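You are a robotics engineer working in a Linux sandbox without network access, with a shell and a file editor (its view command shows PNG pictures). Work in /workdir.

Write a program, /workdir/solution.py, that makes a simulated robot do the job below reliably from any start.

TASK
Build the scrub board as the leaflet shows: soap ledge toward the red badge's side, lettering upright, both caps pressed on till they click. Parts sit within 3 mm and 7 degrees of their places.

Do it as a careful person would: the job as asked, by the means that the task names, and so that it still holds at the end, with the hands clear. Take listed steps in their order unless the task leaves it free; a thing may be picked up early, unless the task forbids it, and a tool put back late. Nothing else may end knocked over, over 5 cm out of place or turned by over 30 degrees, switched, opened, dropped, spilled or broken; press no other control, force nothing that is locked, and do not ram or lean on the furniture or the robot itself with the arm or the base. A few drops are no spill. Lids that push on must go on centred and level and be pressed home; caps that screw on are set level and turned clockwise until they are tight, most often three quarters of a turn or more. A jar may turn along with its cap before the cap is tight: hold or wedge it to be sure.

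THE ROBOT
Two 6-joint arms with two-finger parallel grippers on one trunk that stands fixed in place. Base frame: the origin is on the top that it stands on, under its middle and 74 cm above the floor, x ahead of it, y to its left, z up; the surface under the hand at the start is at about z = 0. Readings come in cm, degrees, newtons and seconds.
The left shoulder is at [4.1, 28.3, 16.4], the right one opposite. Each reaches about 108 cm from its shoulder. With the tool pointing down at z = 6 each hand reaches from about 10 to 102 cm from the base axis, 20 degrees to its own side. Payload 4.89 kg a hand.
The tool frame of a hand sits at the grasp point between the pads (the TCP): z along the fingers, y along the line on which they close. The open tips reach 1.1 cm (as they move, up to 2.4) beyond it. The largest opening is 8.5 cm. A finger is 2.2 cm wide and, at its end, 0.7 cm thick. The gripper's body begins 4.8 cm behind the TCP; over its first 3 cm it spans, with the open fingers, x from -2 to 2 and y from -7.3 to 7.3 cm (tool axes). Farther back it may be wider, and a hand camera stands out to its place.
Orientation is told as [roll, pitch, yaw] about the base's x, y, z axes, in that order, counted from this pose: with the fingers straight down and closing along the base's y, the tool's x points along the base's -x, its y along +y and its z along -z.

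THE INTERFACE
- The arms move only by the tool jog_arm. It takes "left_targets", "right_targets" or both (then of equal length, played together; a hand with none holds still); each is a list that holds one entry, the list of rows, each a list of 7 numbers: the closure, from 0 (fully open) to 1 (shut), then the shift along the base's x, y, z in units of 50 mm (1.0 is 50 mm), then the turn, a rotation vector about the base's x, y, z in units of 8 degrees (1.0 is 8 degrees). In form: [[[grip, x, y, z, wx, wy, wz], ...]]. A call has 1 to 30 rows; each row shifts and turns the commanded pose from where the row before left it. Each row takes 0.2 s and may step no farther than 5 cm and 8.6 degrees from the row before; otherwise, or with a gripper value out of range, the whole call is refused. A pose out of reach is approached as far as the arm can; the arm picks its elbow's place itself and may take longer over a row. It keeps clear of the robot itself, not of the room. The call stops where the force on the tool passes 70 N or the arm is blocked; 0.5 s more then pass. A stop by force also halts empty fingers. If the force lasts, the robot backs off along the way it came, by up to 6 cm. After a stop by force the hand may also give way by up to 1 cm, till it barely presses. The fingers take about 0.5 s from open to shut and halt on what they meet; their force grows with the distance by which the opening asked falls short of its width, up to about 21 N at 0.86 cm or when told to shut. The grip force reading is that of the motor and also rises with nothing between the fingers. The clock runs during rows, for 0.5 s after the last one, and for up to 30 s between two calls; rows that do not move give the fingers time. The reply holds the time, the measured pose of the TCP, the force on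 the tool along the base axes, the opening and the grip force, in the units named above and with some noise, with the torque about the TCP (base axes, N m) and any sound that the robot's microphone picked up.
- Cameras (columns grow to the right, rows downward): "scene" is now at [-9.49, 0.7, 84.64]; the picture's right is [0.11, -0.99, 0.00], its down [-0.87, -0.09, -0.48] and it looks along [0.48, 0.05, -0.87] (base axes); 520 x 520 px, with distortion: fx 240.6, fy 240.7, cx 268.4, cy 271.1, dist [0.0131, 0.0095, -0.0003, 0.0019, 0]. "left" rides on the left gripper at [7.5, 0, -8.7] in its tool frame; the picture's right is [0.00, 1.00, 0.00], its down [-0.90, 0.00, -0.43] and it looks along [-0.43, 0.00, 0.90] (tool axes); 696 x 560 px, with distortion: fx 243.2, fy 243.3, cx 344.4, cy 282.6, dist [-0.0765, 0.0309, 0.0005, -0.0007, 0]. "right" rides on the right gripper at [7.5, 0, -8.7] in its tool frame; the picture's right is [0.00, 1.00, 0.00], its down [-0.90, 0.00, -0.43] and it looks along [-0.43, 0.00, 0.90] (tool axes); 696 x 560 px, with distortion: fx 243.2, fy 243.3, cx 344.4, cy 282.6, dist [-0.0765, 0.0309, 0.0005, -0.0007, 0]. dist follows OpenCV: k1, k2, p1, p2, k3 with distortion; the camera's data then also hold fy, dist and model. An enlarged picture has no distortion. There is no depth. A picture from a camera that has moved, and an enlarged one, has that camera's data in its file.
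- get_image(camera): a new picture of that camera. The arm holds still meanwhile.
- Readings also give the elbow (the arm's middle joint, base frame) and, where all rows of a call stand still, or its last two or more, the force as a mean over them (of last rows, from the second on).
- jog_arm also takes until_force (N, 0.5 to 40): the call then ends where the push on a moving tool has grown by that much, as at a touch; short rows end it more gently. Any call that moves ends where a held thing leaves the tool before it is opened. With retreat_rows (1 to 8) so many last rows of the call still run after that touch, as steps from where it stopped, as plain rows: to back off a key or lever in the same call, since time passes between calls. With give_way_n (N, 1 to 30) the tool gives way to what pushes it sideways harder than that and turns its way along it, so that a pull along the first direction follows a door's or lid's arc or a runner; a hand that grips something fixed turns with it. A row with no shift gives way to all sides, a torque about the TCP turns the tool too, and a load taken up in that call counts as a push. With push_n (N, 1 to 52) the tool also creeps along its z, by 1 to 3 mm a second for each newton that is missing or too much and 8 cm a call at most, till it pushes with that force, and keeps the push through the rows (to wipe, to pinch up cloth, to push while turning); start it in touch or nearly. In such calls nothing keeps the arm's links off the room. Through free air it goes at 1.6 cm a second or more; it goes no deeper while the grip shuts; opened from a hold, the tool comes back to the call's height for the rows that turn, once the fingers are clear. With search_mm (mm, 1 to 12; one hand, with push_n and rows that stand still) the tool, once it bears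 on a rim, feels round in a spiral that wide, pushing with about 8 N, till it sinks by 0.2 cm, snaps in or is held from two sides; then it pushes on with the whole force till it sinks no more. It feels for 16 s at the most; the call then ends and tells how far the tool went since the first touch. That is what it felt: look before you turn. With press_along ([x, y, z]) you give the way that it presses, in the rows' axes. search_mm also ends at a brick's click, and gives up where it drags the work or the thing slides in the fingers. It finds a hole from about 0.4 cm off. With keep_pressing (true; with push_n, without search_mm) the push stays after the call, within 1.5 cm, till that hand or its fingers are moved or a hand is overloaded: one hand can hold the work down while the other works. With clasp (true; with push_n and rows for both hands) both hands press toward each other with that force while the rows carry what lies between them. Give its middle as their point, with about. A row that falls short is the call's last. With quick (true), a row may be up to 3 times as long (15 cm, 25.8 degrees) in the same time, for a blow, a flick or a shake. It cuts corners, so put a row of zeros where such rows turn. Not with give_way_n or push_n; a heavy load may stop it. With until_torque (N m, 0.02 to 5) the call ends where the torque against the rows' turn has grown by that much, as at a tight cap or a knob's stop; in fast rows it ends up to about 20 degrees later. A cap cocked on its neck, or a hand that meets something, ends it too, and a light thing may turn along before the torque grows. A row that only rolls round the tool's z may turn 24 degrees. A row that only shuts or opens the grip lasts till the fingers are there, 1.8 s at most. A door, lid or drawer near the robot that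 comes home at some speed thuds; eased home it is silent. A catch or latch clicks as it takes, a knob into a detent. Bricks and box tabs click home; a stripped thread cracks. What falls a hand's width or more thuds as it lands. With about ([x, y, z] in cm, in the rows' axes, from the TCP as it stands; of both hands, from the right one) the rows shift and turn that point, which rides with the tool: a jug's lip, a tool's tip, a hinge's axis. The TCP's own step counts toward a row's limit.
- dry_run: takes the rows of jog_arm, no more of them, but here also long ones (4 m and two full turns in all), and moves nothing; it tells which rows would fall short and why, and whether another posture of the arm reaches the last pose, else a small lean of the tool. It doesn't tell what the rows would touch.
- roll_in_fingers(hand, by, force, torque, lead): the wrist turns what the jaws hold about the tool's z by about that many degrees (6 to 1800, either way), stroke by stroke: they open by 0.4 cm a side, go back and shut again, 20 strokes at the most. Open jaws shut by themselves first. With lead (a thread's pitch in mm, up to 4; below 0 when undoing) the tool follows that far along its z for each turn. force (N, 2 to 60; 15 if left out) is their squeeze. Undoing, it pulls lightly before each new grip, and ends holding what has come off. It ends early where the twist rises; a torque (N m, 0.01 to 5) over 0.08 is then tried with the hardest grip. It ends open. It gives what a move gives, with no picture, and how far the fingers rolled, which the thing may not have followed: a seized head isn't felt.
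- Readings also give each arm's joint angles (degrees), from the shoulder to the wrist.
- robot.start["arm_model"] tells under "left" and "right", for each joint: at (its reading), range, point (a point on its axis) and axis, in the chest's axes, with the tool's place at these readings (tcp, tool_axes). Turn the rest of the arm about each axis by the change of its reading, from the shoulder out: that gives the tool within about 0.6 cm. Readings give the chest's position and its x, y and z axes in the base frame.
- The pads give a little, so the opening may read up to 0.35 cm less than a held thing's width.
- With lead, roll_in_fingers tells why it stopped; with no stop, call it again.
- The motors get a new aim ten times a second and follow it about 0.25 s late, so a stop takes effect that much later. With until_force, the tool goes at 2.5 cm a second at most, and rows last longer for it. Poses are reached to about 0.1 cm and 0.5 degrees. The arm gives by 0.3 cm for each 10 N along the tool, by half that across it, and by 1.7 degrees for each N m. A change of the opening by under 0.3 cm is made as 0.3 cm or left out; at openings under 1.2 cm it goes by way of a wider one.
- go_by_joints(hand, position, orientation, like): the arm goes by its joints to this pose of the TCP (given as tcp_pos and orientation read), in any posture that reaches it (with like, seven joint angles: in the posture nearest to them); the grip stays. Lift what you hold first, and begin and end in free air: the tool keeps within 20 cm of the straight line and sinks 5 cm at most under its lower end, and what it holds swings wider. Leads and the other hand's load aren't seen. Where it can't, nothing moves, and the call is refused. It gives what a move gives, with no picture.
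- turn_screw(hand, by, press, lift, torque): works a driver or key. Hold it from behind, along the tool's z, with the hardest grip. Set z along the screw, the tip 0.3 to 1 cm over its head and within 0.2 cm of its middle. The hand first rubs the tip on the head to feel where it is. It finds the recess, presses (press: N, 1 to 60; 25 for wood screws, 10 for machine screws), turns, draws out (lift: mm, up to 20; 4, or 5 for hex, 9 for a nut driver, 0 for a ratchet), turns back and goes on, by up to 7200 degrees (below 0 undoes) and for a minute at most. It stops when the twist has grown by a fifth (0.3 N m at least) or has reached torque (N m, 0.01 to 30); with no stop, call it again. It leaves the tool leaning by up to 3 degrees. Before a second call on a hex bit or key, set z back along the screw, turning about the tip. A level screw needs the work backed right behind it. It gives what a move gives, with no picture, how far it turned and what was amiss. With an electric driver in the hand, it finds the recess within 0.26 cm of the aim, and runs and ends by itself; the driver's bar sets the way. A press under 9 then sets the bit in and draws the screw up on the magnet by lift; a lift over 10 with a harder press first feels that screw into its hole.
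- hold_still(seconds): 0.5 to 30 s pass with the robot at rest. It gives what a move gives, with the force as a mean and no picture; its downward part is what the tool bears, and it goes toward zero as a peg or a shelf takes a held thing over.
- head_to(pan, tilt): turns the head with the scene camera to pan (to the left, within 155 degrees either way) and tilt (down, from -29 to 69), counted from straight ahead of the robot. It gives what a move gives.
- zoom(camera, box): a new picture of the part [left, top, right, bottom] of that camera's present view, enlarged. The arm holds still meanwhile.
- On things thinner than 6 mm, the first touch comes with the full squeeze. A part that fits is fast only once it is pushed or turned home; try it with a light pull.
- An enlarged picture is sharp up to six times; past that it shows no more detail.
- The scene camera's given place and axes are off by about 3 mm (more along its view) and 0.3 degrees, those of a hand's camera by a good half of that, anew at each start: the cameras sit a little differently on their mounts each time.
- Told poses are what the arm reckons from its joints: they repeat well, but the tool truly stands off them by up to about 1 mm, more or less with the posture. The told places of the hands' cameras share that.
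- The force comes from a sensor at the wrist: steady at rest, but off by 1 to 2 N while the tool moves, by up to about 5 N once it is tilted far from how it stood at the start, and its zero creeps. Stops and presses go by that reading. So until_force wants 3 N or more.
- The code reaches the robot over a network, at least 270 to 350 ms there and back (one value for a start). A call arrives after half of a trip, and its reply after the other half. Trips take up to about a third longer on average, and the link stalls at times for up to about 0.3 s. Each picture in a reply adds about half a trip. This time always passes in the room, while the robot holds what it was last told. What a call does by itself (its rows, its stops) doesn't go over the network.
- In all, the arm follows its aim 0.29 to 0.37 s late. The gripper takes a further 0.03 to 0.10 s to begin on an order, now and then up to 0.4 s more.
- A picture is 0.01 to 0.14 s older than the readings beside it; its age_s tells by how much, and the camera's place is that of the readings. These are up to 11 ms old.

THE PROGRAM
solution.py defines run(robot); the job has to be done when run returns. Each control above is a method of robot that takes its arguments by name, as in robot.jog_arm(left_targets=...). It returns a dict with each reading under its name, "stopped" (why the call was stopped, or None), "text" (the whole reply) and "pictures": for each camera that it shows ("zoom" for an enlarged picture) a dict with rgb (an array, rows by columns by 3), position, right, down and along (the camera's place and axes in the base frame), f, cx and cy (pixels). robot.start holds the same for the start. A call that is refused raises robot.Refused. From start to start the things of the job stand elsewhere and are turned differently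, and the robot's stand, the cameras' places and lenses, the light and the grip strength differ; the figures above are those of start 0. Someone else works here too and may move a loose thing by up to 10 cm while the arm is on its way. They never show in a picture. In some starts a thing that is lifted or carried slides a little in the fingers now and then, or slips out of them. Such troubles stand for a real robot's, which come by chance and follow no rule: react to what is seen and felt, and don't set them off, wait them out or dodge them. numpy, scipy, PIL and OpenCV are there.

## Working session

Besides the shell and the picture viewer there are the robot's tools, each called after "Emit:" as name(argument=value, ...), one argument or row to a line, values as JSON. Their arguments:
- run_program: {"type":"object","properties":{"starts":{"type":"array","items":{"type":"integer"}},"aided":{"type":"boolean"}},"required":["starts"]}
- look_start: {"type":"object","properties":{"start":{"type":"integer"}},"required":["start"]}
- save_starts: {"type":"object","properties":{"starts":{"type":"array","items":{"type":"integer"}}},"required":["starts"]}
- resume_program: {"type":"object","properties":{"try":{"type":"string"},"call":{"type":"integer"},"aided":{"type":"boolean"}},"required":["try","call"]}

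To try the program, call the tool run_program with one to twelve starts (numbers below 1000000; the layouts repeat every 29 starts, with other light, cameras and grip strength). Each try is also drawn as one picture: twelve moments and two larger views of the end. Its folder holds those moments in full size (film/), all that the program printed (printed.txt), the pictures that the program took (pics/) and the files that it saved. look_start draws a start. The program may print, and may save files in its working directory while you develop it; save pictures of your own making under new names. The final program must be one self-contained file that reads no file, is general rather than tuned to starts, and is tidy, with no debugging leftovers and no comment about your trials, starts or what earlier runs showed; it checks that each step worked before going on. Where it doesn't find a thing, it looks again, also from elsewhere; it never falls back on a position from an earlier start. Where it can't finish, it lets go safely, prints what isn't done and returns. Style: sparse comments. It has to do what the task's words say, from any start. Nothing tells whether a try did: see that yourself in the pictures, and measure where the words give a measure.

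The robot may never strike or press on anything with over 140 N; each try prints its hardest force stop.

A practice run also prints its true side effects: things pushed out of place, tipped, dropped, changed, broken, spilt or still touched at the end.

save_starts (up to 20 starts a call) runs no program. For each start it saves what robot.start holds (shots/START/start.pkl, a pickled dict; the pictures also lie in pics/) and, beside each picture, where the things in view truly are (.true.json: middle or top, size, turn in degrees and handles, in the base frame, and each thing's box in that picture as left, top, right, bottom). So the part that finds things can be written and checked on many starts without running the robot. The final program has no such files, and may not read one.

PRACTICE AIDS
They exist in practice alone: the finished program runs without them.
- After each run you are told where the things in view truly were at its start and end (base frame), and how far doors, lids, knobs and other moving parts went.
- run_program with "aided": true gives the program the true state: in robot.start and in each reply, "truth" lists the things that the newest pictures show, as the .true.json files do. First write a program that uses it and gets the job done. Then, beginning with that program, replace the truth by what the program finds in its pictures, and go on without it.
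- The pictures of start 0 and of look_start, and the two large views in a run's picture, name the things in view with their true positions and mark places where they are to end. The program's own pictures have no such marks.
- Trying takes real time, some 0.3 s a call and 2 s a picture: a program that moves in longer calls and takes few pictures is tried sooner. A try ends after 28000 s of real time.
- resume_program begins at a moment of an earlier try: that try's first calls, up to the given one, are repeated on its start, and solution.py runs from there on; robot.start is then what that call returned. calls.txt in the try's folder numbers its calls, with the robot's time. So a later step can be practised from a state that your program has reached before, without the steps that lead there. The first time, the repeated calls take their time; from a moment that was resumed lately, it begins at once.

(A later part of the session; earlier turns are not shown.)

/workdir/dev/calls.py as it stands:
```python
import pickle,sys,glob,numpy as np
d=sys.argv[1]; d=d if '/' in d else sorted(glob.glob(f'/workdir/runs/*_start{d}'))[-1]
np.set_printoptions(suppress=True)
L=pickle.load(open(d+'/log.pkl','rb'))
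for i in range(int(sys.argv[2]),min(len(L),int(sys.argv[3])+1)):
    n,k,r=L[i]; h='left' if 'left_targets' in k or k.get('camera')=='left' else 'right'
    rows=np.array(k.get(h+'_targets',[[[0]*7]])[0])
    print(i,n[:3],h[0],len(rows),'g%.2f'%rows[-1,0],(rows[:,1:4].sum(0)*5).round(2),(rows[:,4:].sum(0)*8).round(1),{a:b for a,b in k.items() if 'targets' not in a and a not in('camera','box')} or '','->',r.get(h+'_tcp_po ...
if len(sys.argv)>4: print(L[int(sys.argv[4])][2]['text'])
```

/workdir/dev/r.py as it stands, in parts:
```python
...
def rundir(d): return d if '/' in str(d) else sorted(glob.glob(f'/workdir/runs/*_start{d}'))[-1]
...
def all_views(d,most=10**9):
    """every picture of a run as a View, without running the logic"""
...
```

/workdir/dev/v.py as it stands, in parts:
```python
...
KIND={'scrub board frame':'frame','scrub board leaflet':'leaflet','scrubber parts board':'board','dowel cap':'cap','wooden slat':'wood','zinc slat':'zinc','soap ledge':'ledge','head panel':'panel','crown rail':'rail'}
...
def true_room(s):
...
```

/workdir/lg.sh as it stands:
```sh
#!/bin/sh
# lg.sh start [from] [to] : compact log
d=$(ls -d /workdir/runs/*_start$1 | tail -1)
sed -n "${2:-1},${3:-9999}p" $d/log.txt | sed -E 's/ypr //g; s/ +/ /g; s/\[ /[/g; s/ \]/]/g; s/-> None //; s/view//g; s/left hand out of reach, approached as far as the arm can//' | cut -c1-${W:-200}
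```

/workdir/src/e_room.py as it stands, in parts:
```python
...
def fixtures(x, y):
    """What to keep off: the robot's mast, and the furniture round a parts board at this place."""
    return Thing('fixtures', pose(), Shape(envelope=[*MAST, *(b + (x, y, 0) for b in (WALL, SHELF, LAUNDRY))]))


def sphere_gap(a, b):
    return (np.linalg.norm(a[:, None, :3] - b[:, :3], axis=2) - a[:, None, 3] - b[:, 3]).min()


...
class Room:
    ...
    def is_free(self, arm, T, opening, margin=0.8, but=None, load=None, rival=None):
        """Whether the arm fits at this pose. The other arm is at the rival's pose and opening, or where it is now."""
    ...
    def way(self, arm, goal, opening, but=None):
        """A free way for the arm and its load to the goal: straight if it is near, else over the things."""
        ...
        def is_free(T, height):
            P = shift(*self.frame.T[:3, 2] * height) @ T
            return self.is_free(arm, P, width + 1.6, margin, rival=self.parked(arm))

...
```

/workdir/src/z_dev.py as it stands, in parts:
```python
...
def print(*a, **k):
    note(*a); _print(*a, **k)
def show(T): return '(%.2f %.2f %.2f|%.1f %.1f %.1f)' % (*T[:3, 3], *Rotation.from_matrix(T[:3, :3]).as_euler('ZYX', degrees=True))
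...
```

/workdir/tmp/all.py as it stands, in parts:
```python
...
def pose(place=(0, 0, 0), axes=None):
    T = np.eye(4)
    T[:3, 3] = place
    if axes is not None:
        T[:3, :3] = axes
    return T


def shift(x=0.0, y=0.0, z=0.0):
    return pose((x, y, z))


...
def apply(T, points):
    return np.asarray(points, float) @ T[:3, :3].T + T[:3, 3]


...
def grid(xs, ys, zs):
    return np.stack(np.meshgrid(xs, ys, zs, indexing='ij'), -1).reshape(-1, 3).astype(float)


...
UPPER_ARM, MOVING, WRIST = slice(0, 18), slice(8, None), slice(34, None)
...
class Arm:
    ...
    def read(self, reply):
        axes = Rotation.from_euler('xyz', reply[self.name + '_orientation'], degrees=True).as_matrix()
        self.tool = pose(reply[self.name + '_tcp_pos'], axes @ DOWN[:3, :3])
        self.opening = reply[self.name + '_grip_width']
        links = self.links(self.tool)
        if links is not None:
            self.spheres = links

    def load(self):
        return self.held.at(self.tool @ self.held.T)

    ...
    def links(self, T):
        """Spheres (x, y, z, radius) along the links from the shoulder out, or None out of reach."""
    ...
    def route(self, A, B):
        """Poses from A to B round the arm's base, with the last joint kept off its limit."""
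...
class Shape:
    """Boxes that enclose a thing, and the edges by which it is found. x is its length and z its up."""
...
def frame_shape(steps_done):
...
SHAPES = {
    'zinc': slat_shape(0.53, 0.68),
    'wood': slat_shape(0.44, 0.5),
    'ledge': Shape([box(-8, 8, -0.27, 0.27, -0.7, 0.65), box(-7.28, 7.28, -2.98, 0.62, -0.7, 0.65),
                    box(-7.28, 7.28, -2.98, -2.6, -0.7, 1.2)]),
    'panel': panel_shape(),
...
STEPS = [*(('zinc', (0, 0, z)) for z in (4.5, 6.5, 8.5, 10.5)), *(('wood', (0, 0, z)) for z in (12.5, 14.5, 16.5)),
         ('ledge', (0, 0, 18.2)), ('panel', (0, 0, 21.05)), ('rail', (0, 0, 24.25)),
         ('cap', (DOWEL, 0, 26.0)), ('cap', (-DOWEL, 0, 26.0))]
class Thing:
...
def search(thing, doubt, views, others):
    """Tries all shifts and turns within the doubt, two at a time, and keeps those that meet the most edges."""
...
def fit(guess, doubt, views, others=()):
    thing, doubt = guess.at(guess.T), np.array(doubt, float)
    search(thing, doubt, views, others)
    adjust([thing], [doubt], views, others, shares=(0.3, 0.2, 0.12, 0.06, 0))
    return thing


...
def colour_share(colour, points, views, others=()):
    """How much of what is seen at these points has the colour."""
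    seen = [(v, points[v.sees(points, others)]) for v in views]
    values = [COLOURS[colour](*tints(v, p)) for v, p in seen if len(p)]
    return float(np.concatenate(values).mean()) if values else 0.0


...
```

Emit:
run_program(
  starts=[203,204,205,206,208,211,215,231],
  aided=true,
)

```text
start 203: the program ran to its end; ended at 393 s after 157 calls; force stops 0; side effects: none; picture: runs/017_start203/film.png
truly, at the start (base frame, cm): scrub board frame middle [37.1, 3.0, 14.0], turned -90.0 degrees; zinc slat middle [17.3, 17.4, 1.0], turned -92.0 degrees; zinc slat middle [31.9, -19.2, 1.9], turned -90.0 degrees; zinc slat middle [37.1, 25.2, 1.9], turned -90.0 degrees; zinc slat middle [26.3, -19.2, 1.9], turned -90.0 degrees; wooden slat middle [31.0, 30.8, 1.9], turned 63.0 degrees; wooden slat middle [37.5, -19.2, 1.9], turned -90.0 degrees; wooden slat middle [42.5, 25.2, 1.9], turned -90.0 degrees; soap ledge middle [45.4, -19.2, 1.9], turned -90.0 degrees; head panel middle [48.1, 25.2, 3.1], turned -90.0 degrees; crown rail middle [19.4, -1.3, 1.3], turned -44.0 degrees; dowel cap middle [45.9, 2.4, 2.0], turned -104.0 degrees; dowel cap middle [52.0, 4.7, 1.4], turned 43.0 degrees; scrubber parts board middle [37.1, 3.0, 0.9], turned -90.0 degrees; scrap tray middle [60.0, 20.5, 70.4], turned -90.0 degrees; filter board middle [60.0, -2.0, 68.5], turned -90.0 degrees
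truly, at the end (base frame, cm): scrub board frame middle [37.1, 3.0, 14.0], turned -90.0 degrees; zinc slat middle [37.1, 2.9, 9.5], turned -90.0 degrees; zinc slat middle [37.1, 3.0, 7.5], turned -90.0 degrees; zinc slat middle [37.1, 3.0, 5.5], turned -90.0 degrees; zinc slat middle [37.1, 3.0, 11.5], turned -90.0 degrees; wooden slat middle [37.1, 3.0, 13.5], turned -90.0 degrees; wooden slat middle [37.5, -19.2, 1.9], turned -90.0 degrees; wooden slat middle [42.5, 25.2, 1.9], turned -90.0 degrees; soap ledge middle [45.4, -19.2, 1.9], turned -90.0 degrees; head panel middle [48.1, 25.2, 3.1], turned -90.0 degrees; crown rail middle [19.4, -1.3, 1.3], turned -44.0 degrees; dowel cap middle [45.9, 2.4, 2.0], turned -104.0 degrees; dowel cap middle [52.0, 4.7, 1.4], turned 43.0 degrees; folded orange t-shirt middle [35.1, 64.0, 3.1], turned -89.0 degrees; scrub board leaflet middle [63.3, -32.9, 13.3], turned -92.0 degrees; folded orange t-shirt middle [36.1, 64.4, 1.0], turned -91.0 degrees
Step 5: no free way for the right arm.
Step 5: no free way for the right arm.
Step 5: no free way for the right arm.
Not done: wood, wood, wood, ledge, panel, rail, cap, cap
calls 158 views 57 cpu 60 robot time 392.8

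start 204: the program ran to its end; ended at 946 s after 390 calls; force stops 0; side effects: none; picture: runs/017_start204/film.png
truly, at the start (base frame, cm): scrub board frame middle [37.1, 13.0, 14.0], turned -90.0 degrees; zinc slat middle [24.7, 41.7, 1.9], turned -74.0 degrees; zinc slat middle [31.9, -9.2, 1.9], turned -90.0 degrees; zinc slat middle [37.1, 35.2, 1.9], turned -90.0 degrees; zinc slat middle [26.3, -9.2, 1.9], turned -90.0 degrees; wooden slat middle [33.1, 44.5, 1.9], turned -92.0 degrees; wooden slat middle [37.5, -9.2, 1.9], turned -90.0 degrees; wooden slat middle [42.5, 35.2, 1.9], turned -90.0 degrees; soap ledge middle [45.4, -9.2, 1.9], turned -90.0 degrees; head panel middle [54.5, 31.2, 1.1], turned 108.0 degrees; crown rail middle [26.1, 13.0, 1.6], turned -90.0 degrees; dowel cap middle [48.8, 9.8, 2.0], turned 24.0 degrees; dowel cap middle [48.9, 14.7, 2.0], turned 56.0 degrees; scrub board leaflet middle [62.5, -12.7, 13.3], turned -91.0 degrees; scrubber parts board middle [37.1, 13.0, 0.9], turned -90.0 degrees
truly, at the end (base frame, cm): scrub board frame middle [37.1, 13.0, 14.0], turned -90.0 degrees; zinc slat middle [37.1, 13.0, 11.5], turned -90.0 degrees; zinc slat middle [37.1, 13.1, 9.5], turned -90.0 degrees; zinc slat middle [37.1, 13.0, 7.5], turned -90.0 degrees; zinc slat middle [37.1, 13.0, 5.5], turned -90.0 degrees; wooden slat middle [37.1, 13.0, 15.5], turned 90.0 degrees; wooden slat middle [37.1, 13.0, 17.5], turned -90.0 degrees; wooden slat middle [37.1, 13.0, 13.5], turned 90.0 degrees; soap ledge middle [36.0, 13.1, 19.4], turned -90.0 degrees; head panel middle [37.1, 13.0, 22.1], turned -90.0 degrees; crown rail middle [37.1, 12.9, 25.2], turned -90.0 degrees; dowel cap middle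 [37.1, 3.9, 27.0], turned 38.0 degrees; dowel cap middle [37.1, 22.2, 27.0], turned 69.0 degrees; folded orange t-shirt middle [35.1, 74.0, 3.1], turned -89.0 degrees; folded orange t-shirt middle [36.1, 74.4, 1.0], turned -91.0 degrees
The scrub board is built.
calls 391 views 129 cpu 130 robot time 945.5

start 205: the program ran to its end; ended at 433 s after 177 calls; force stops 0; side effects: none; picture: runs/017_start205/film.png
truly, at the start (base frame, cm): scrub board frame middle [37.1, 8.0, 14.0], turned -90.0 degrees; zinc slat middle [19.4, 23.6, 1.0], turned 85.0 degrees; zinc slat middle [31.9, -14.2, 1.9], turned -90.0 degrees; zinc slat middle [37.1, 30.2, 1.9], turned -90.0 degrees; zinc slat middle [26.3, -14.2, 1.9], turned -90.0 degrees; wooden slat middle [30.1, 38.9, 1.9], turned -63.0 degrees; wooden slat middle [37.5, -14.2, 1.9], turned -90.0 degrees; wooden slat middle [50.5, 10.2, 1.9], turned 129.0 degrees; soap ledge middle [45.4, -14.2, 1.9], turned -90.0 degrees; head panel middle [46.6, 34.8, 3.1], turned -32.0 degrees; crown rail middle [26.1, 8.0, 1.6], turned -90.0 degrees; dowel cap middle [31.5, 11.0, 2.0], turned -90.0 degrees; dowel cap middle [31.5, 5.0, 2.0], turned -90.0 degrees; scrubber parts board middle [37.1, 8.0, 0.9], turned -90.0 degrees; scrub board leaflet middle [64.1, -21.6, 13.3], turned -91.0 degrees
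truly, at the end (base frame, cm): scrub board frame middle [37.1, 8.0, 14.0], turned -90.0 degrees; zinc slat middle [19.4, 23.6, 1.0], turned 85.0 degrees; zinc slat middle [37.1, 8.0, 7.5], turned -90.0 degrees; zinc slat middle [37.5, 30.2, 1.9], turned -92.0 degrees; zinc slat middle [37.1, 8.0, 5.5], turned -90.0 degrees; wooden slat middle [30.1, 38.9, 1.9], turned -63.0 degrees; wooden slat middle [37.5, -14.2, 1.9], turned -90.0 degrees; wooden slat middle [50.5, 10.2, 1.9], turned 129.0 degrees; soap ledge middle [45.4, -14.2, 1.9], turned -90.0 degrees; head panel middle [46.6, 34.8, 3.1], turned -32.0 degrees; crown rail middle [26.1, 8.0, 1.6], turned -90.0 degrees; dowel cap middle [31.5, 11.0, 2.0], turned -90.0 degrees; dowel cap middle [31.5, 5.0, 2.0], turned -90.0 degrees; folded orange t-shirt middle [35.1, 69.0, 3.1], turned -89.0 degrees; scrub board leaflet middle [64.1, -21.6, 13.3], turned -91.0 degrees
Step 2: the grip on the zinc failed.
Step 3: the zinc is not in its seat.
Step 4: the zinc slipped out.
Not done: zinc, wood, wood, wood, ledge, panel, rail, cap, cap
calls 178 views 71 cpu 70 robot time 433.3

start 206: the program ran to its end; ended at 586 s after 236 calls; force stops 0; side effects: none; picture: runs/017_start206/film.png
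truly, at the start (base frame, cm): scrub board frame middle [37.4, 3.3, 14.0], turned -90.0 degrees; zinc slat middle [13.4, 28.5, 1.0], turned 8.0 degrees; zinc slat middle [32.1, -18.9, 1.9], turned -90.0 degrees; zinc slat middle [37.6, 25.5, 1.9], turned -90.0 degrees; zinc slat middle [26.5, -18.9, 1.9], turned -90.0 degrees; wooden slat middle [32.2, 25.5, 1.9], turned -90.0 degrees; wooden slat middle [37.7, -18.9, 1.9], turned -90.0 degrees; wooden slat middle [43.0, 25.4, 1.9], turned -90.0 degrees; soap ledge middle [45.6, -19.0, 1.9], turned -90.0 degrees; head panel middle [45.8, 29.4, 3.1], turned 90.0 degrees; crown rail middle [15.7, -6.9, 0.7], turned -101.0 degrees; dowel cap middle [54.7, 8.6, 1.1], turned 73.0 degrees; dowel cap middle [50.5, 13.0, 2.0], turned -66.0 degrees; filter board middle [60.0, -2.0, 68.5], turned -90.0 degrees; scrub board leaflet middle [64.0, -28.8, 13.3], turned -93.0 degrees; scrubber parts board middle [37.4, 3.3, 0.9], turned -90.0 degrees
truly, at the end (base frame, cm): scrub board frame middle [37.4, 3.3, 14.0], turned -90.0 degrees; zinc slat middle [6.5, 29.1, 1.0], turned 8.0 degrees; zinc slat middle [37.4, 3.3, 7.5], turned -90.0 degrees; zinc slat middle [37.4, 3.3, 5.5], turned -90.0 degrees; zinc slat middle [37.4, 3.3, 9.5], turned -91.0 degrees; wooden slat middle [37.4, 3.2, 11.5], turned -90.0 degrees; wooden slat middle [37.4, 3.3, 13.5], turned -90.0 degrees; wooden slat middle [43.0, 25.4, 1.9], turned -90.0 degrees; soap ledge middle [45.6, -19.0, 1.9], turned -90.0 degrees; head panel middle [45.8, 29.4, 3.1], turned 90.0 degrees; crown rail middle [15.7, -6.9, 0.7], turned -101.0 degrees; dowel cap middle [54.7, 8.6, 1.1], turned 73.0 degrees; dowel cap middle [50.5, 13.0, 2.0], turned -66.0 degrees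; folded orange t-shirt middle [35.1, 64.0, 3.1], turned -89.0 degrees; folded orange t-shirt middle [36.1, 64.4, 1.0], turned -91.0 degrees; scrub board leaflet middle [64.0, -28.8, 13.3], turned -93.0 degrees
Step 4: the zinc is no longer where it was.
Step 5: the wood is not in its seat.
Step 6: the wood is not in its seat.
Not done: wood, wood, ledge, panel, rail, cap, cap
calls 237 views 95 cpu 95 robot time 585.7

start 208: the program ran to its end; ended at 1042 s after 434 calls; force stops 0; side effects: none; picture: runs/017_start208/film.png
truly, at the start (base frame, cm): scrub board frame middle [28.2, 1.3, 14.0], turned 2.0 degrees; zinc slat middle [18.3, 31.3, 1.9], turned 98.0 degrees; zinc slat middle [25.7, -17.8, 1.9], turned -90.0 degrees; zinc slat middle [30.6, 26.6, 1.9], turned -90.0 degrees; zinc slat middle [20.1, -17.8, 1.9], turned -90.0 degrees; wooden slat middle [25.1, 29.0, 1.9], turned 88.0 degrees; wooden slat middle [31.3, -17.8, 1.9], turned -90.0 degrees; wooden slat middle [36.3, 19.5, 1.9], turned 91.0 degrees; soap ledge middle [39.2, -17.7, 1.9], turned -90.0 degrees; head panel middle [41.6, 26.7, 3.1], turned -90.0 degrees; crown rail middle [13.0, -1.6, 0.7], turned -89.0 degrees; dowel cap middle [41.5, 14.6, 2.0], turned -170.0 degrees; dowel cap middle [41.4, 9.4, 2.0], turned -166.0 degrees; scrub board leaflet middle [57.6, -32.9, 13.3], turned -85.0 degrees; scrubber parts board middle [30.7, 4.4, 0.9], turned -90.0 degrees
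truly, at the end (base frame, cm): scrub board frame middle [28.2, 1.3, 14.0], turned 2.0 degrees; zinc slat middle [28.1, 1.2, 11.5], turned -178.0 degrees; zinc slat middle [28.2, 1.3, 7.5], turned -178.0 degrees; zinc slat middle [28.2, 1.3, 9.5], turned 3.0 degrees; zinc slat middle [28.2, 1.3, 5.5], turned -178.0 degrees; wooden slat middle [28.1, 1.3, 15.5], turned -178.0 degrees; wooden slat middle [28.2, 1.3, 13.5], turned -178.0 degrees; wooden slat middle [28.2, 1.2, 17.5], turned -178.0 degrees; soap ledge middle [28.2, 0.2, 19.4], turned 2.0 degrees; head panel middle [28.2, 1.2, 22.1], turned 2.0 degrees; crown rail middle [28.2, 1.3, 25.2], turned 2.0 degrees; dowel cap middle [37.3, 1.7, 27.0], turned -152.0 degrees; dowel cap middle [19.0, 0.9, 27.0], turned 136.0 degrees; scrub board leaflet middle [57.6, -32.9, 13.3], turned -85.0 degrees
Step 6: the grip on the wood failed.
Step 7: the wood is not in its seat.
The scrub board is built.
calls 435 views 157 cpu 144 robot time 1041.4

start 211: the program ran to its end; ended at 988 s after 397 calls; force stops 0; side effects: none; picture: runs/017_start211/film.png
truly, at the start (base frame, cm): scrub board frame middle [37.1, 3.0, 14.0], turned -90.0 degrees; zinc slat middle [19.5, 28.5, 1.6], turned -19.0 degrees; zinc slat middle [31.9, -19.2, 1.9], turned -90.0 degrees; zinc slat middle [37.1, 25.2, 1.9], turned -90.0 degrees; zinc slat middle [26.3, -19.2, 1.9], turned -90.0 degrees; wooden slat middle [31.7, 25.2, 1.9], turned -90.0 degrees; wooden slat middle [37.5, -19.2, 1.9], turned -90.0 degrees; wooden slat middle [42.5, 25.2, 1.9], turned -90.0 degrees; soap ledge middle [45.4, -19.2, 1.9], turned -90.0 degrees; head panel middle [50.0, 16.8, 3.1], turned -104.0 degrees; crown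 rail middle [26.1, 3.0, 1.6], turned -90.0 degrees; dowel cap middle [46.2, 3.4, 2.0], turned 142.0 degrees; dowel cap middle [52.4, -11.3, 1.1], turned 104.0 degrees; scrubber parts board middle [37.1, 3.0, 0.9], turned -90.0 degrees
truly, at the end (base frame, cm): scrub board frame middle [37.1, 3.0, 14.0], turned -90.0 degrees; zinc slat middle [37.1, 3.0, 11.5], turned -90.0 degrees; zinc slat middle [37.1, 3.0, 7.5], turned -90.0 degrees; zinc slat middle [37.1, 3.1, 9.5], turned 90.0 degrees; zinc slat middle [37.1, 3.0, 5.5], turned -90.0 degrees; wooden slat middle [37.1, 2.9, 13.5], turned -90.0 degrees; wooden slat middle [37.1, 3.0, 15.5], turned -90.0 degrees; soap ledge middle [36.0, 3.1, 19.4], turned -90.0 degrees; head panel middle [37.1, 2.9, 22.1], turned -90.0 degrees; crown rail middle [37.1, 3.1, 25.2], turned 90.0 degrees; dowel cap middle [47.2, -19.0, 2.0], turned -116.0 degrees; dowel cap middle [53.1, -12.2, 1.1], turned -71.0 degrees; scrubber parts board middle [37.1, 3.0, 0.9], turned -90.0 degrees; scrub board leaflet middle [64.3, -28.5, 13.3], turned -88.0 degrees
Step 3: the zinc slipped out.
Step 4: the zinc is not in its seat.
Step 11: the left arm was stopped: stopped in row 5 (left hand): the held thing left the tool; the commanded pose is now the measured one.
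At the end: the cap slipped out.
Not done: cap, cap
calls 398 views 151 cpu 154 robot time 987.8

start 215: the program ran to its end; ended at 508 s after 202 calls; force stops 0; side effects: none; picture: runs/017_start215/film.png
truly, at the start (base frame, cm): scrub board frame middle [36.2, 4.3, 14.0], turned -91.0 degrees; zinc slat middle [17.0, 30.4, 1.5], turned -157.0 degrees; zinc slat middle [30.7, -17.8, 1.9], turned -91.0 degrees; zinc slat middle [36.5, 26.5, 1.9], turned -91.0 degrees; zinc slat middle [25.1, -17.8, 1.9], turned -91.0 degrees; wooden slat middle [33.2, 24.8, 1.9], turned 85.0 degrees; wooden slat middle [36.3, -17.9, 1.9], turned -91.0 degrees; wooden slat middle [41.9, 26.4, 1.9], turned -91.0 degrees; soap ledge middle [44.3, -18.0, 1.9], turned -91.0 degrees; head panel middle [47.5, 26.3, 3.1], turned -91.0 degrees; crown rail middle [17.1, 1.5, 1.3], turned -177.0 degrees; dowel cap middle [51.0, -15.8, 1.1], turned 97.0 degrees; dowel cap middle [30.6, 1.4, 2.0], turned -91.0 degrees; scrub board leaflet middle [63.9, -31.4, 13.3], turned -93.0 degrees; scrap tray middle [60.0, 20.5, 70.4], turned -90.0 degrees; filter board middle [60.0, -2.0, 68.5], turned -90.0 degrees
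truly, at the end (base frame, cm): scrub board frame middle [35.6, 4.3, 14.0], turned -95.0 degrees; zinc slat middle [30.8, 50.6, 1.0], turned 148.0 degrees; zinc slat middle [35.6, 4.3, 5.5], turned -95.0 degrees; zinc slat middle [35.6, 4.2, 9.5], turned -95.0 degrees; zinc slat middle [35.5, 4.2, 7.5], turned -95.0 degrees; wooden slat middle [35.6, 4.2, 11.5], turned 85.0 degrees; wooden slat middle [36.3, -18.0, 1.9], turned -91.0 degrees; wooden slat middle [41.9, 26.4, 1.9], turned -91.0 degrees; soap ledge middle [44.2, -18.1, 1.9], turned -91.0 degrees; head panel middle [47.5, 26.3, 3.1], turned -91.0 degrees; crown rail middle [17.1, 1.5, 1.3], turned -177.0 degrees; dowel cap middle [51.0, -15.8, 1.1], turned 97.0 degrees; dowel cap middle [30.6, 1.3, 2.0], turned -91.0 degrees; folded orange t-shirt middle [35.1, 64.0, 3.1], turned -89.0 degrees; scrub board leaflet middle [63.9, -31.4, 13.3], turned -93.0 degrees
Step 4: the left arm was stopped: stopped in row 21 (left hand): the held thing left the tool; the commanded pose is now the measured one.
Step 4: the zinc slipped out.
Step 5: the wood is not in its seat.
Not done: wood, wood, wood, ledge, panel, rail, cap, cap
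calls 203 views 79 cpu 105 robot time 508.2

start 231: the program ran to its end; ended at 858 s after 348 calls; force stops 0; side effects: none; picture: runs/017_start231/film.png
truly, at the start (base frame, cm): scrub board frame middle [37.1, 3.0, 14.0], turned -90.0 degrees; zinc slat middle [25.8, 30.4, 1.9], turned 66.0 degrees; zinc slat middle [31.9, -19.2, 1.9], turned -90.0 degrees; zinc slat middle [37.1, 25.2, 1.9], turned -90.0 degrees; zinc slat middle [26.3, -19.2, 1.9], turned -90.0 degrees; wooden slat middle [31.7, 25.2, 1.9], turned -90.0 degrees; wooden slat middle [37.5, -19.2, 1.9], turned -90.0 degrees; wooden slat middle [42.7, 27.5, 1.9], turned -96.0 degrees; soap ledge middle [45.4, -19.2, 1.9], turned -90.0 degrees; head panel middle [48.1, 25.2, 3.1], turned -90.0 degrees; crown rail middle [18.2, -4.9, 0.7], turned -83.0 degrees; dowel cap middle [27.3, 3.8, 2.0], turned -92.0 degrees; dowel cap middle [47.9, 3.5, 2.0], turned 3.0 degrees; scrubber parts board middle [37.1, 3.0, 0.9], turned -90.0 degrees; scrap tray middle [60.0, 20.5, 70.4], turned -90.0 degrees; filter board middle [60.0, -2.0, 68.5], turned -90.0 degrees
truly, at the end (base frame, cm): scrub board frame middle [37.1, 3.0, 14.0], turned -90.0 degrees; zinc slat middle [37.1, 3.0, 11.5], turned 90.0 degrees; zinc slat middle [37.1, 3.0, 5.5], turned -90.0 degrees; zinc slat middle [37.1, 3.0, 9.5], turned -90.0 degrees; zinc slat middle [37.1, 3.0, 7.5], turned -90.0 degrees; wooden slat middle [37.0, 2.9, 13.5], turned -90.0 degrees; wooden slat middle [37.1, 3.0, 15.5], turned -90.0 degrees; wooden slat middle [37.1, 3.0, 17.5], turned 90.0 degrees; soap ledge middle [36.0, 3.0, 19.4], turned -90.0 degrees; head panel middle [37.0, 2.9, 22.1], turned -90.0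 degrees; crown rail middle [37.1, 3.1, 25.2], turned -90.0 degrees; dowel cap middle [37.1, 12.1, 27.0], turned -76.0 degrees; dowel cap middle [37.1, -6.2, 27.0], turned 3.0 degrees; folded orange t-shirt middle [35.1, 64.0, 3.1], turned -89.0 degrees; folded orange t-shirt middle [36.1, 64.4, 1.0], turned -91.0 degrees; scrub board leaflet middle [64.0, -27.7, 13.3], turned -90.0 degrees
The scrub board is built.
calls 349 views 119 cpu 136 robot time 858.2
```

```bash
cd /workdir; for s in 204 208 231 211 205 206 215; do echo -n "$s: "; grep is_seated runs/017_start$s/log.txt | sed -E 's/.*is_seated \[([0-9]+).*-> (.)[a-z]* ([a-z])[a-z]* 0?([0-9.]+) \(.*\)( next 0?([0-9.]+))?/\1\2\4\/\6/' | tr '\n' ' '; echo; done; cat > ev.sh <<'E'
#!/bin/sh
# ev.sh start [before] [after]: log lines round each setback
d=$(ls -d /workdir/runs/*_start$1 | tail -1)
grep -v -E "^      |lookout" $d/log.txt | grep -B${2:-4} -A${3:-0} -E "^(Step|At the end|Trace)" | sed -E 's/ +/ /g; s/\[ /[/g; s/ \]/]/g; s/-> None //; s/view//g; s/stopped in //; s/\| \[\] //; s/([0-9])\.0([ |)])/\1\2/g; s/-0([ |)])/0\1/g; s/; the commanded.*//' | cut -c1-${W:-170}
E
chmod +x ev.sh; for s in 203 205 208; do echo == $s; ./ev.sh $s 3; done
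```

```text
204: 0T.71/.40 1T.76/.41 2T.71/.46 3T.66/.44 4T.72/.52 5T.53/.44 6T.66/.47 7T.76/.28 8T.80/.34 9T.63/ 10T.67/ 11T.65/ 
208: 0T.82/.41 1T.68/.54 2T.72/.55 3T.76/.57 4T.65/.48 5T.45/.40 6F.40/.31 6F.38/.31 6T.74/.27 7T.83/.21 8T.88/.28 9T.78/ 10T.54/ 11T.79/ 
231: 0T.76/.42 1T.76/.49 2T.73/.50 3T.73/.41 4T.70/.47 5T.69/.48 6T.60/.43 7T.88/.31 8T.81/.26 9T.74/ 10T.70/ 11T.66/ 
211: 0T.74/.39 1T.75/.50 2T.45/.46 3F.42/.41 3F.43/.42 3T.70/.32 4T.62/.45 5T.66/.45 6T.53/.39 7T.87/.31 8T.76/.27 9T.75/ 
205: 0T.75/.44 1T.48/.45 2F.29/.46 2T.48/.46 
206: 0T.76/.45 1T.74/.40 2T.73/.46 3T.53/.44 4F.41/.44 4T.50/.43 5F.35/.28 
215: 0T.76/.41 1T.71/.39 2T.73/.45 3T.52/.42 4F.44/.43 
== 203
 #150 hold [53, 54] wood 0.68 (2.37 0.01 1.96|-179.6 -0.3 -179.9) F 0.72 (37.02 3.00 0.91|-90.2 0.1 -0.1)
 #153 hold [55, 56] wood 0.66 (2.40 0.00 1.91|-179.7 -0.3 -179.8) F 0.72 (37.02 3.00 0.91|-90.2 0.1 -0.1)
 #154 lower [left, (0.00 0.00 12.50|0 0 0), 1.20, 12.75] -> True 
Step 5: no free way for the right arm.
Step 5: no free way for the right arm.
Step 5: no free way for the right arm.
== 205
 #51 lower [right, (0.00 0.00 4.50|180 0 0), 9.30, 20.75] -> True 
 #56 is_seated [0, [right]] -> True zinc 0.75 (37.17 7.94 5.36|-90.1 0.2 0.9) next 0.44
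 #60 inspect [zinc 0.69 (31.83 -14.26 1.73|89.9 0 0.1)] -> [zinc 0.72 (31.86 -14.26 1.81|89.8 -0.2 -0.3), [22, 23]] 
Step 2: the grip on the zinc failed.
--
 #124 hold [48, 49] zinc 0.65 (2.31 0.05 1.86|-179.6 -0.3 179.7) F 0.79 (37.15 7.93 0.89|-90.2 0 0.2)
 #125 lower [right, (0.00 0.00 8.50|180 0 0), 5.40, 16.75] -> True 
 #130 is_seated [2, [right]] -> False zinc 0.29 (37.15 8.16 9.12|-90.2 0.1 -0.3) next 0.46
Step 3: the zinc is not in its seat.
--
 #171 inspect [zinc 0.67 (37.13 30.05 1.88|89.8 0 0.2)] -> [zinc 0.63 (37.25 30.07 1.86|89.8 0.1 -1.9), [68, 69]] 
 #176 take [left, zinc 0.63 (37.25 30.07 1.86|89.8 0.1 -1.9), G[(-2.30 0.00 1.95|0 0 180) w1.3 c0.0], 3.30, [68, 69]] open 1.32
 #176 t=428 row 7 (left hand): the held thing left the tool | z 18.47 F [-0.3, 0.7, 0.3]
Step 4: the zinc slipped out.
== 208
 #160 lower [right, (0.00 0.00 12.50|0 0 0), 1.50, 12.75] -> True 
 #165 is_seated [4, [right]] -> True wood 0.65 (28.38 1.35 13.51|2 0.1 1.7) next 0.48
 #170 inspect [wood 0.74 (25.07 29.00 1.75|88.3 0 0)] -> [wood 0.73 (25.18 28.99 1.89|88.3 0 0), [61, 62]] 
Step 6: the grip on the wood failed.
--
 #232 hold [87, 88] wood 0.68 (2.31 0.05 2.41|-0.1 -9.7 179.9) F 0.78 (28.13 1.24 0.97|2.3 0.1 -0.2)
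 #233 lower [left, (0.00 0.00 16.50|180 0 0), 0.78, 8.75] -> True 
 #238 is_seated [6, [left]] -> False wood 0.40 (28.17 1.36 17.50|2.3 0.6 -2.7) next 0.31
Step 7: the wood is not in its seat.
```

```bash
cd /workdir && python3 dev/calls.py 205 62 67 | cut -c1-170;python3 dev/calls.py 208 172 177 | cut -c1-170; W=200 ./lg.sh 203 | grep lookout | tail -1; python3 dev/calls.py 203 155 157 | cut -c1-170; cat > tmp/o3.py <<'E'
exec(open('/workdir/dev/r.py').read())
L=pickle.load(open(rundir(203)+'/log.pkl','rb')); R=true_room(0); R.fixtures=fixtures(37,3)
for a in R.arms: a.read(L[-1][2]); a.aim=a.tool
l,r=R.arms
print(show(l.tool),show(r.tool),R.is_free(r,r.aim,r.opening))
for P in [r.aim]+r.route(r.aim,r.home):
    k=r.links(P); print('%.1f/%.1f'%(sphere_gap(k[WRIST],k[UPPER_ARM]),sphere_gap(k[MOVING],l.spheres)),R.is_free(r,P,r.opening,0.25),end=' ')
print(R.way(l,l.home,l.opening) is not None)
E
python3 tmp/o3.py;  for s in 206 211 215; do echo == $s; ./ev.sh $s 3; done
```

```text
62 jog r 3 g0.61 [-0.04 -0.03 -2.53] [ 0.  -0.7  0. ]  -> [31.81, -11.96, 7.3] [-0.7, -0.4, 89.8] F [-0.6, -0.7, 1.2] w 3.28 
63 jog r 9 g0.61 [ 0.07  0.02 -3.5 ] [-0. -0.  0.] {'until_force': 5} -> [31.85, -11.98, 3.74] [-0.7, -0.5, 89.7] F [0.5, 0.0, 1.4] w 3.28 
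64 jog r 3 g1.00 [0. 0. 0.] [0. 0. 0.]  -> [31.85, -11.98, 3.74] [-0.8, -0.5, 89.7] F [0.3, 0.0, 1.4] w 0.0 
65 jog r 3 g0.61 [0. 0. 0.] [0. 0. 0.]  -> [31.85, -11.98, 3.74] [-0.8, -0.5, 89.7] F [0.4, -0.2, 1.4] w 3.28 
66 jog r 4 g0.61 [-0.11 -0.03  6.  ] [0. 0. 0.]  -> [31.71, -12.07, 9.77] [-0.8, -0.5, 89.7] F [0.2, 0.0, 0.0] w 3.28 
67 jog r 22 g0.61 [  6.28 -33.    23.74] [  0.6   1.3 -89.8]  -> [38.0, -45.05, 33.49] [0.4, -0.2, -0.1] F [0.0, 0.9, 1.2] w 3.28 
172 jog l 3 g0.61 [-0.09  0.46 -2.47] [-0.2 -1.2  0.1]  -> [24.98, 25.67, 7.46] [1.0, 9.7, -91.7] F [0.2, 0.8, 0.8] w 3.33 
173 jog l 9 g0.61 [ 0.09  0.59 -3.45] [-0. -0.  0.] {'until_force': 5} -> [25.08, 26.35, 4.05] [1.0, 9.7, -91.7] F [-0.1, 1.2, 1.0] w 3.33 
174 jog l 3 g1.00 [0. 0. 0.] [0. 0. 0.]  -> [25.07, 26.36, 4.05] [1.0, 9.8, -91.7] F [-0.1, 1.2, 0.9] w 0.0 
175 jog l 3 g0.61 [0. 0. 0.] [0. 0. 0.]  -> [25.07, 26.36, 4.05] [1.0, 9.8, -91.7] F [0.1, 1.1, 1.0] w 3.29 
176 jog l 4 g0.61 [-0.15 -1.02  5.91] [0. 0. 0.]  -> [24.88, 25.24, 9.97] [1.1, 9.7, -91.7] F [0.5, 1.2, 0.3] w 3.29 
177 jog l 25 g0.00 [22.09  4.74 23.6 ] [-10.9  -6.3  91.2]  -> [46.99, 30.07, 33.56] [0.1, -0.1, -0.1] F [0.3, 0.7, 1.0] w 8.51 
 #147 lookout [left, (37.11 0.67 28.34|90.1 1.3 -179.8), [0, 0, 12.50]] -> (15.12 -0.58 33.50|-90.0 0.0 180.0) 
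155 jog l 7 g0.66 [-0.01  0.02 13.11] [0. 0. 0.]  -> [37.04, 0.6, 29.56] [-0.3, -0.3, -89.9] F [-0.5, -0.3, 0.5] w 2.88 
156 jog l 17 g0.66 [ 0.94 44.4   3.87] [ 0.5 -0.1 89.9]  -> [37.99, 45.01, 33.41] [-0.2, 0.1, 0.0] F [-1.3, -0.3, 1.1] w 2.88 
157 jog r 19 g0.66 [ 22.88 -44.41  -0.01] [ -0.   -0.  -90.1]  -> [37.91, -45.04, 33.45] [-0.1, -0.2, 0.0] F [0.0, 0.0, 0.5] w 2.92 
(38.03 44.98 33.41|179.9 -0.1 -179.9) (37.91 -45.04 33.45|-180.0 0.2 -179.9) True
26.2/25.7 True 26.3/25.8 True True
== 206
 #101 lower [right, (0.00 0.00 8.50|180 0 0), 5.40, 16.75] -> True 
 #106 is_seated [2, [right]] -> True zinc 0.73 (37.45 3.33 9.39|-90.5 0.5 3.3) next 0.46
 #111 inspect [zinc 0.74 (13.46 28.46 0.99|7.9 0 -0.2)] -> [zinc 0.66 (13.54 28.47 0.85|8.2 0.1 0), [40, 41]] 
Step 4: the zinc is no longer where it was.
--
 #168 hold [66, 67] wood 0.62 (2.22 0.02 1.95|0.2 0.5 -179.9) F 0.76 (37.54 3.30 0.87|-90.5 0 0)
 #169 lower [left, (0.00 0.00 12.50|180 0 0), 1.20, 12.75] -> True 
 #174 is_seated [4, [left]] -> False wood 0.41 (37.50 3.33 13.31|-90.8 -0.8 -2.7) next 0.44
Step 5: the wood is not in its seat.
--
 #230 hold [92, 93] wood 0.67 (2.31 -0.01 1.85|-179.9 -0.2 179.9) F 0.75 (37.47 3.22 0.94|-90.3 -0.1 0.1)
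 #231 lower [right, (0.00 0.00 14.50|180 0 0), 0.00, 10.75] -> True 
 #236 is_seated [5, [right]] -> False wood 0.35 (37.53 3.26 15.80|-90.4 -0.3 -0.3) next 0.28
Step 6: the wood is not in its seat.
== 211
 #90 inspect [zinc 0.71 (36.98 25.15 1.88|89.9 0 0.3)] -> [zinc 0.70 (37.08 25.17 1.89|89.9 0 -0.4), [33, 34]] 
 #95 take [left, zinc 0.70 (37.08 25.17 1.89|89.9 0 -0.4), G[(-2.30 0.00 1.95|0 0 180) w1.3 c0.0], 3.30, [33, 34]] open 1.29
 #95 t=263 row 6 (left hand): the held thing left the tool | z 18.03 F [-0.2, -0.2, -0.2]
Step 3: the zinc slipped out.
--
 #159 hold [63, 64] zinc 0.58 (2.27 0.01 1.94|179.7 -1 -179.7) F 0.71 (37.05 2.96 0.89|-90.2 0 -0.1)
 #160 lower [left, (0.00 0.00 10.50|0 0 0), 3.30, 14.75] -> True 
 #165 is_seated [3, [left]] -> False zinc 0.42 (37.15 2.94 11.55|-90.2 -0.1 -2.6) next 0.41
Step 4: the zinc is not in its seat.
--
 #389 inspect [cap 0.98 (46.25 3.50 1.50|0 0 0)] -> [cap 0.52 (46.12 3.39 2.03|0 1 0.4), [148, 149]] 
 #394 take [left, cap 0.52 (46.12 3.39 2.03|0 1 0.4), G[(0.44 -0.25 1.88|150 -15 180) w2.2 c1.5], 4.20, [148, 149]] open 2.17
 #395 t=980 row 5 (left hand): the held thing left the tool | ['heard: thud'] | z 33.54 F [0.5, -0.1, -0.2]
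Step 11: the left arm was stopped: row 5 (left hand): the held thing left the tool
 #397 plan_set_down [left] -> (34.75 24.56 3.83|59.9 -15 180) 
At the end: the cap slipped out.
== 215
 #123 hold [44, 45] zinc 0.44 (7.29 0.02 2.63|-179.9 14.9 -179.9) F 0.77 (36.18 4.44 0.87|-90.7 0.3 -0.1)
 #124 plan_set_down [left] 
 #124 t=328 row 21 (left hand): the held thing left the tool | ['heard: thud'] | z 33.55 F [-0.3, 1.2, 1.5]
Step 4: the left arm was stopped: row 21 (left hand): the held thing left the tool
 #126 plan_set_down [left] 
Step 4: the zinc slipped out.
--
 #196 hold [76, 77] wood 0.66 (2.32 -0.03 1.86|-0.2 0.8 180) F 0.75 (35.57 4.30 0.90|-94.7 0 0)
 #197 lower [left, (0.00 0.00 12.50|180 0 0), 1.50, 12.75] -> True 
 #202 is_seated [4, [left]] -> False wood 0.44 (35.66 4.32 13.39|-94.8 -0.1 2.7) next 0.43
Step 5: the wood is not in its seat.
```

```bash
cd /workdir && cat > tmp/s1.py <<'E'
exec(open('/workdir/dev/r.py').read())
import re
def parse(s):
    v=[float(x) for x in re.split(r'[ |]+',s.strip('()'))]
    return pose(v[:3],Rotation.from_euler('ZYX',v[3:],degrees=True).as_matrix())
data=[]
for st in (204,208,231,211,205,206,215):
    d=rundir(st); L=pickle.load(open(d+'/log.pkl','rb')); R,V=all_views(d); F=None
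    for l in open(d+'/log.txt'):
        m=re.search(r' F [\d.]+ (\(.*?\))',l)
        if m: F=parse(m[1])
        m=re.match(r'\s*#(\d+) is_seated \[(\d+)',l)
        if m:
            v=next(v for v in V if v.call==int(m[1])-1); tr=L[v.call][2]['truth']
            n=max([k+1 for k,(kind,seat) in enumerate(STEPS) if any(KIND.get(t['name']) not in(None,'frame') and np.linalg.norm(Thing(kind,F@shift(*seat)).place-t['centre'])<0.9 for t in tr)],default=0)
            data.append((st,int(m[2]),n,F,v))
    del V
pickle.dump(data,open('tmp/seat.pkl','wb'))
E
python3 tmp/s1.py; cat > tmp/s2.py <<'E'
exec(open('/workdir/dev/r.py').read())
data=pickle.load(open('tmp/seat.pkl','rb'))
res=collections.defaultdict(list)
for st,step,n,F,v in data:
    for k in (n-1,n):
        if not 0<=k<10: continue
        kind,seat=STEPS[k]; sh=SHAPES[kind]
        frame=fit(Thing('frame',F,frame_shape(k+1)),(0.12,0.12,0.05,0.2,0.1,0.4),[v]); frame=Thing('frame',frame.T,frame_shape(k))
        e=sh.edges; top=Shape(marks=[e[(abs(e[:,3])>0.9)&(e[:,2]>0.3)]],filling=sh.solid)
        seen=fit(Thing(kind,frame.T@shift(*seat),top),(0.01,0.05,0.07,1,0.2,0.2),[v],[frame])
        pts=apply(seen.T,grid(np.linspace(-6,6,13),[0],[sh.bounds[1,2]]))
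        res[kind,k<n].append((seen.score,colour_share(kind,pts,[v],[frame])))
for k in sorted(res): print(k,' '.join('%d/%d'%(a*100,b*10) for a,b in sorted(res[k])))
E
python3 tmp/s2.py
```

```text
('ledge', False) 7/1 35/0 37/0 56/0
('ledge', True) 52/10 60/10 60/10 63/10
('panel', False) 7/0 8/3 12/2 15/3
('panel', True) 70/9 79/5 80/10 87/7
('rail', False) 14/2 26/0 28/0 38/0
('rail', True) 65/4 70/1 71/10 71/5
('wood', False) 8/0 9/0 9/0 9/0 10/0 15/0 17/0 17/0 18/0 25/0 25/0 27/0 29/0 29/0 30/0 30/0 30/0 31/0
('wood', True) 54/9 55/9 56/8 57/9 59/9 60/8 60/9 60/9 61/9 63/9 66/9 67/9 69/9 75/9 75/9
('zinc', False) 5/0 6/1 6/0 7/1 8/0 9/0 9/0 9/1 9/0 9/1 10/1 10/0 11/0 11/1 12/0 16/1 27/1 27/1 28/1 29/1 29/1 29/1 30/1 30/1 32/1 33/1
('zinc', True) 15/6 49/0 50/0 50/0 54/10 55/10 57/10 57/10 58/10 60/10 60/10 60/10 61/10 62/10 64/10 64/10 64/10 65/10 65/10 67/10 67/10 67/10 69/10 69/10 70/10 70/10 72/10 73/10 74/10 74/9 74/10 79/10 80/10
```

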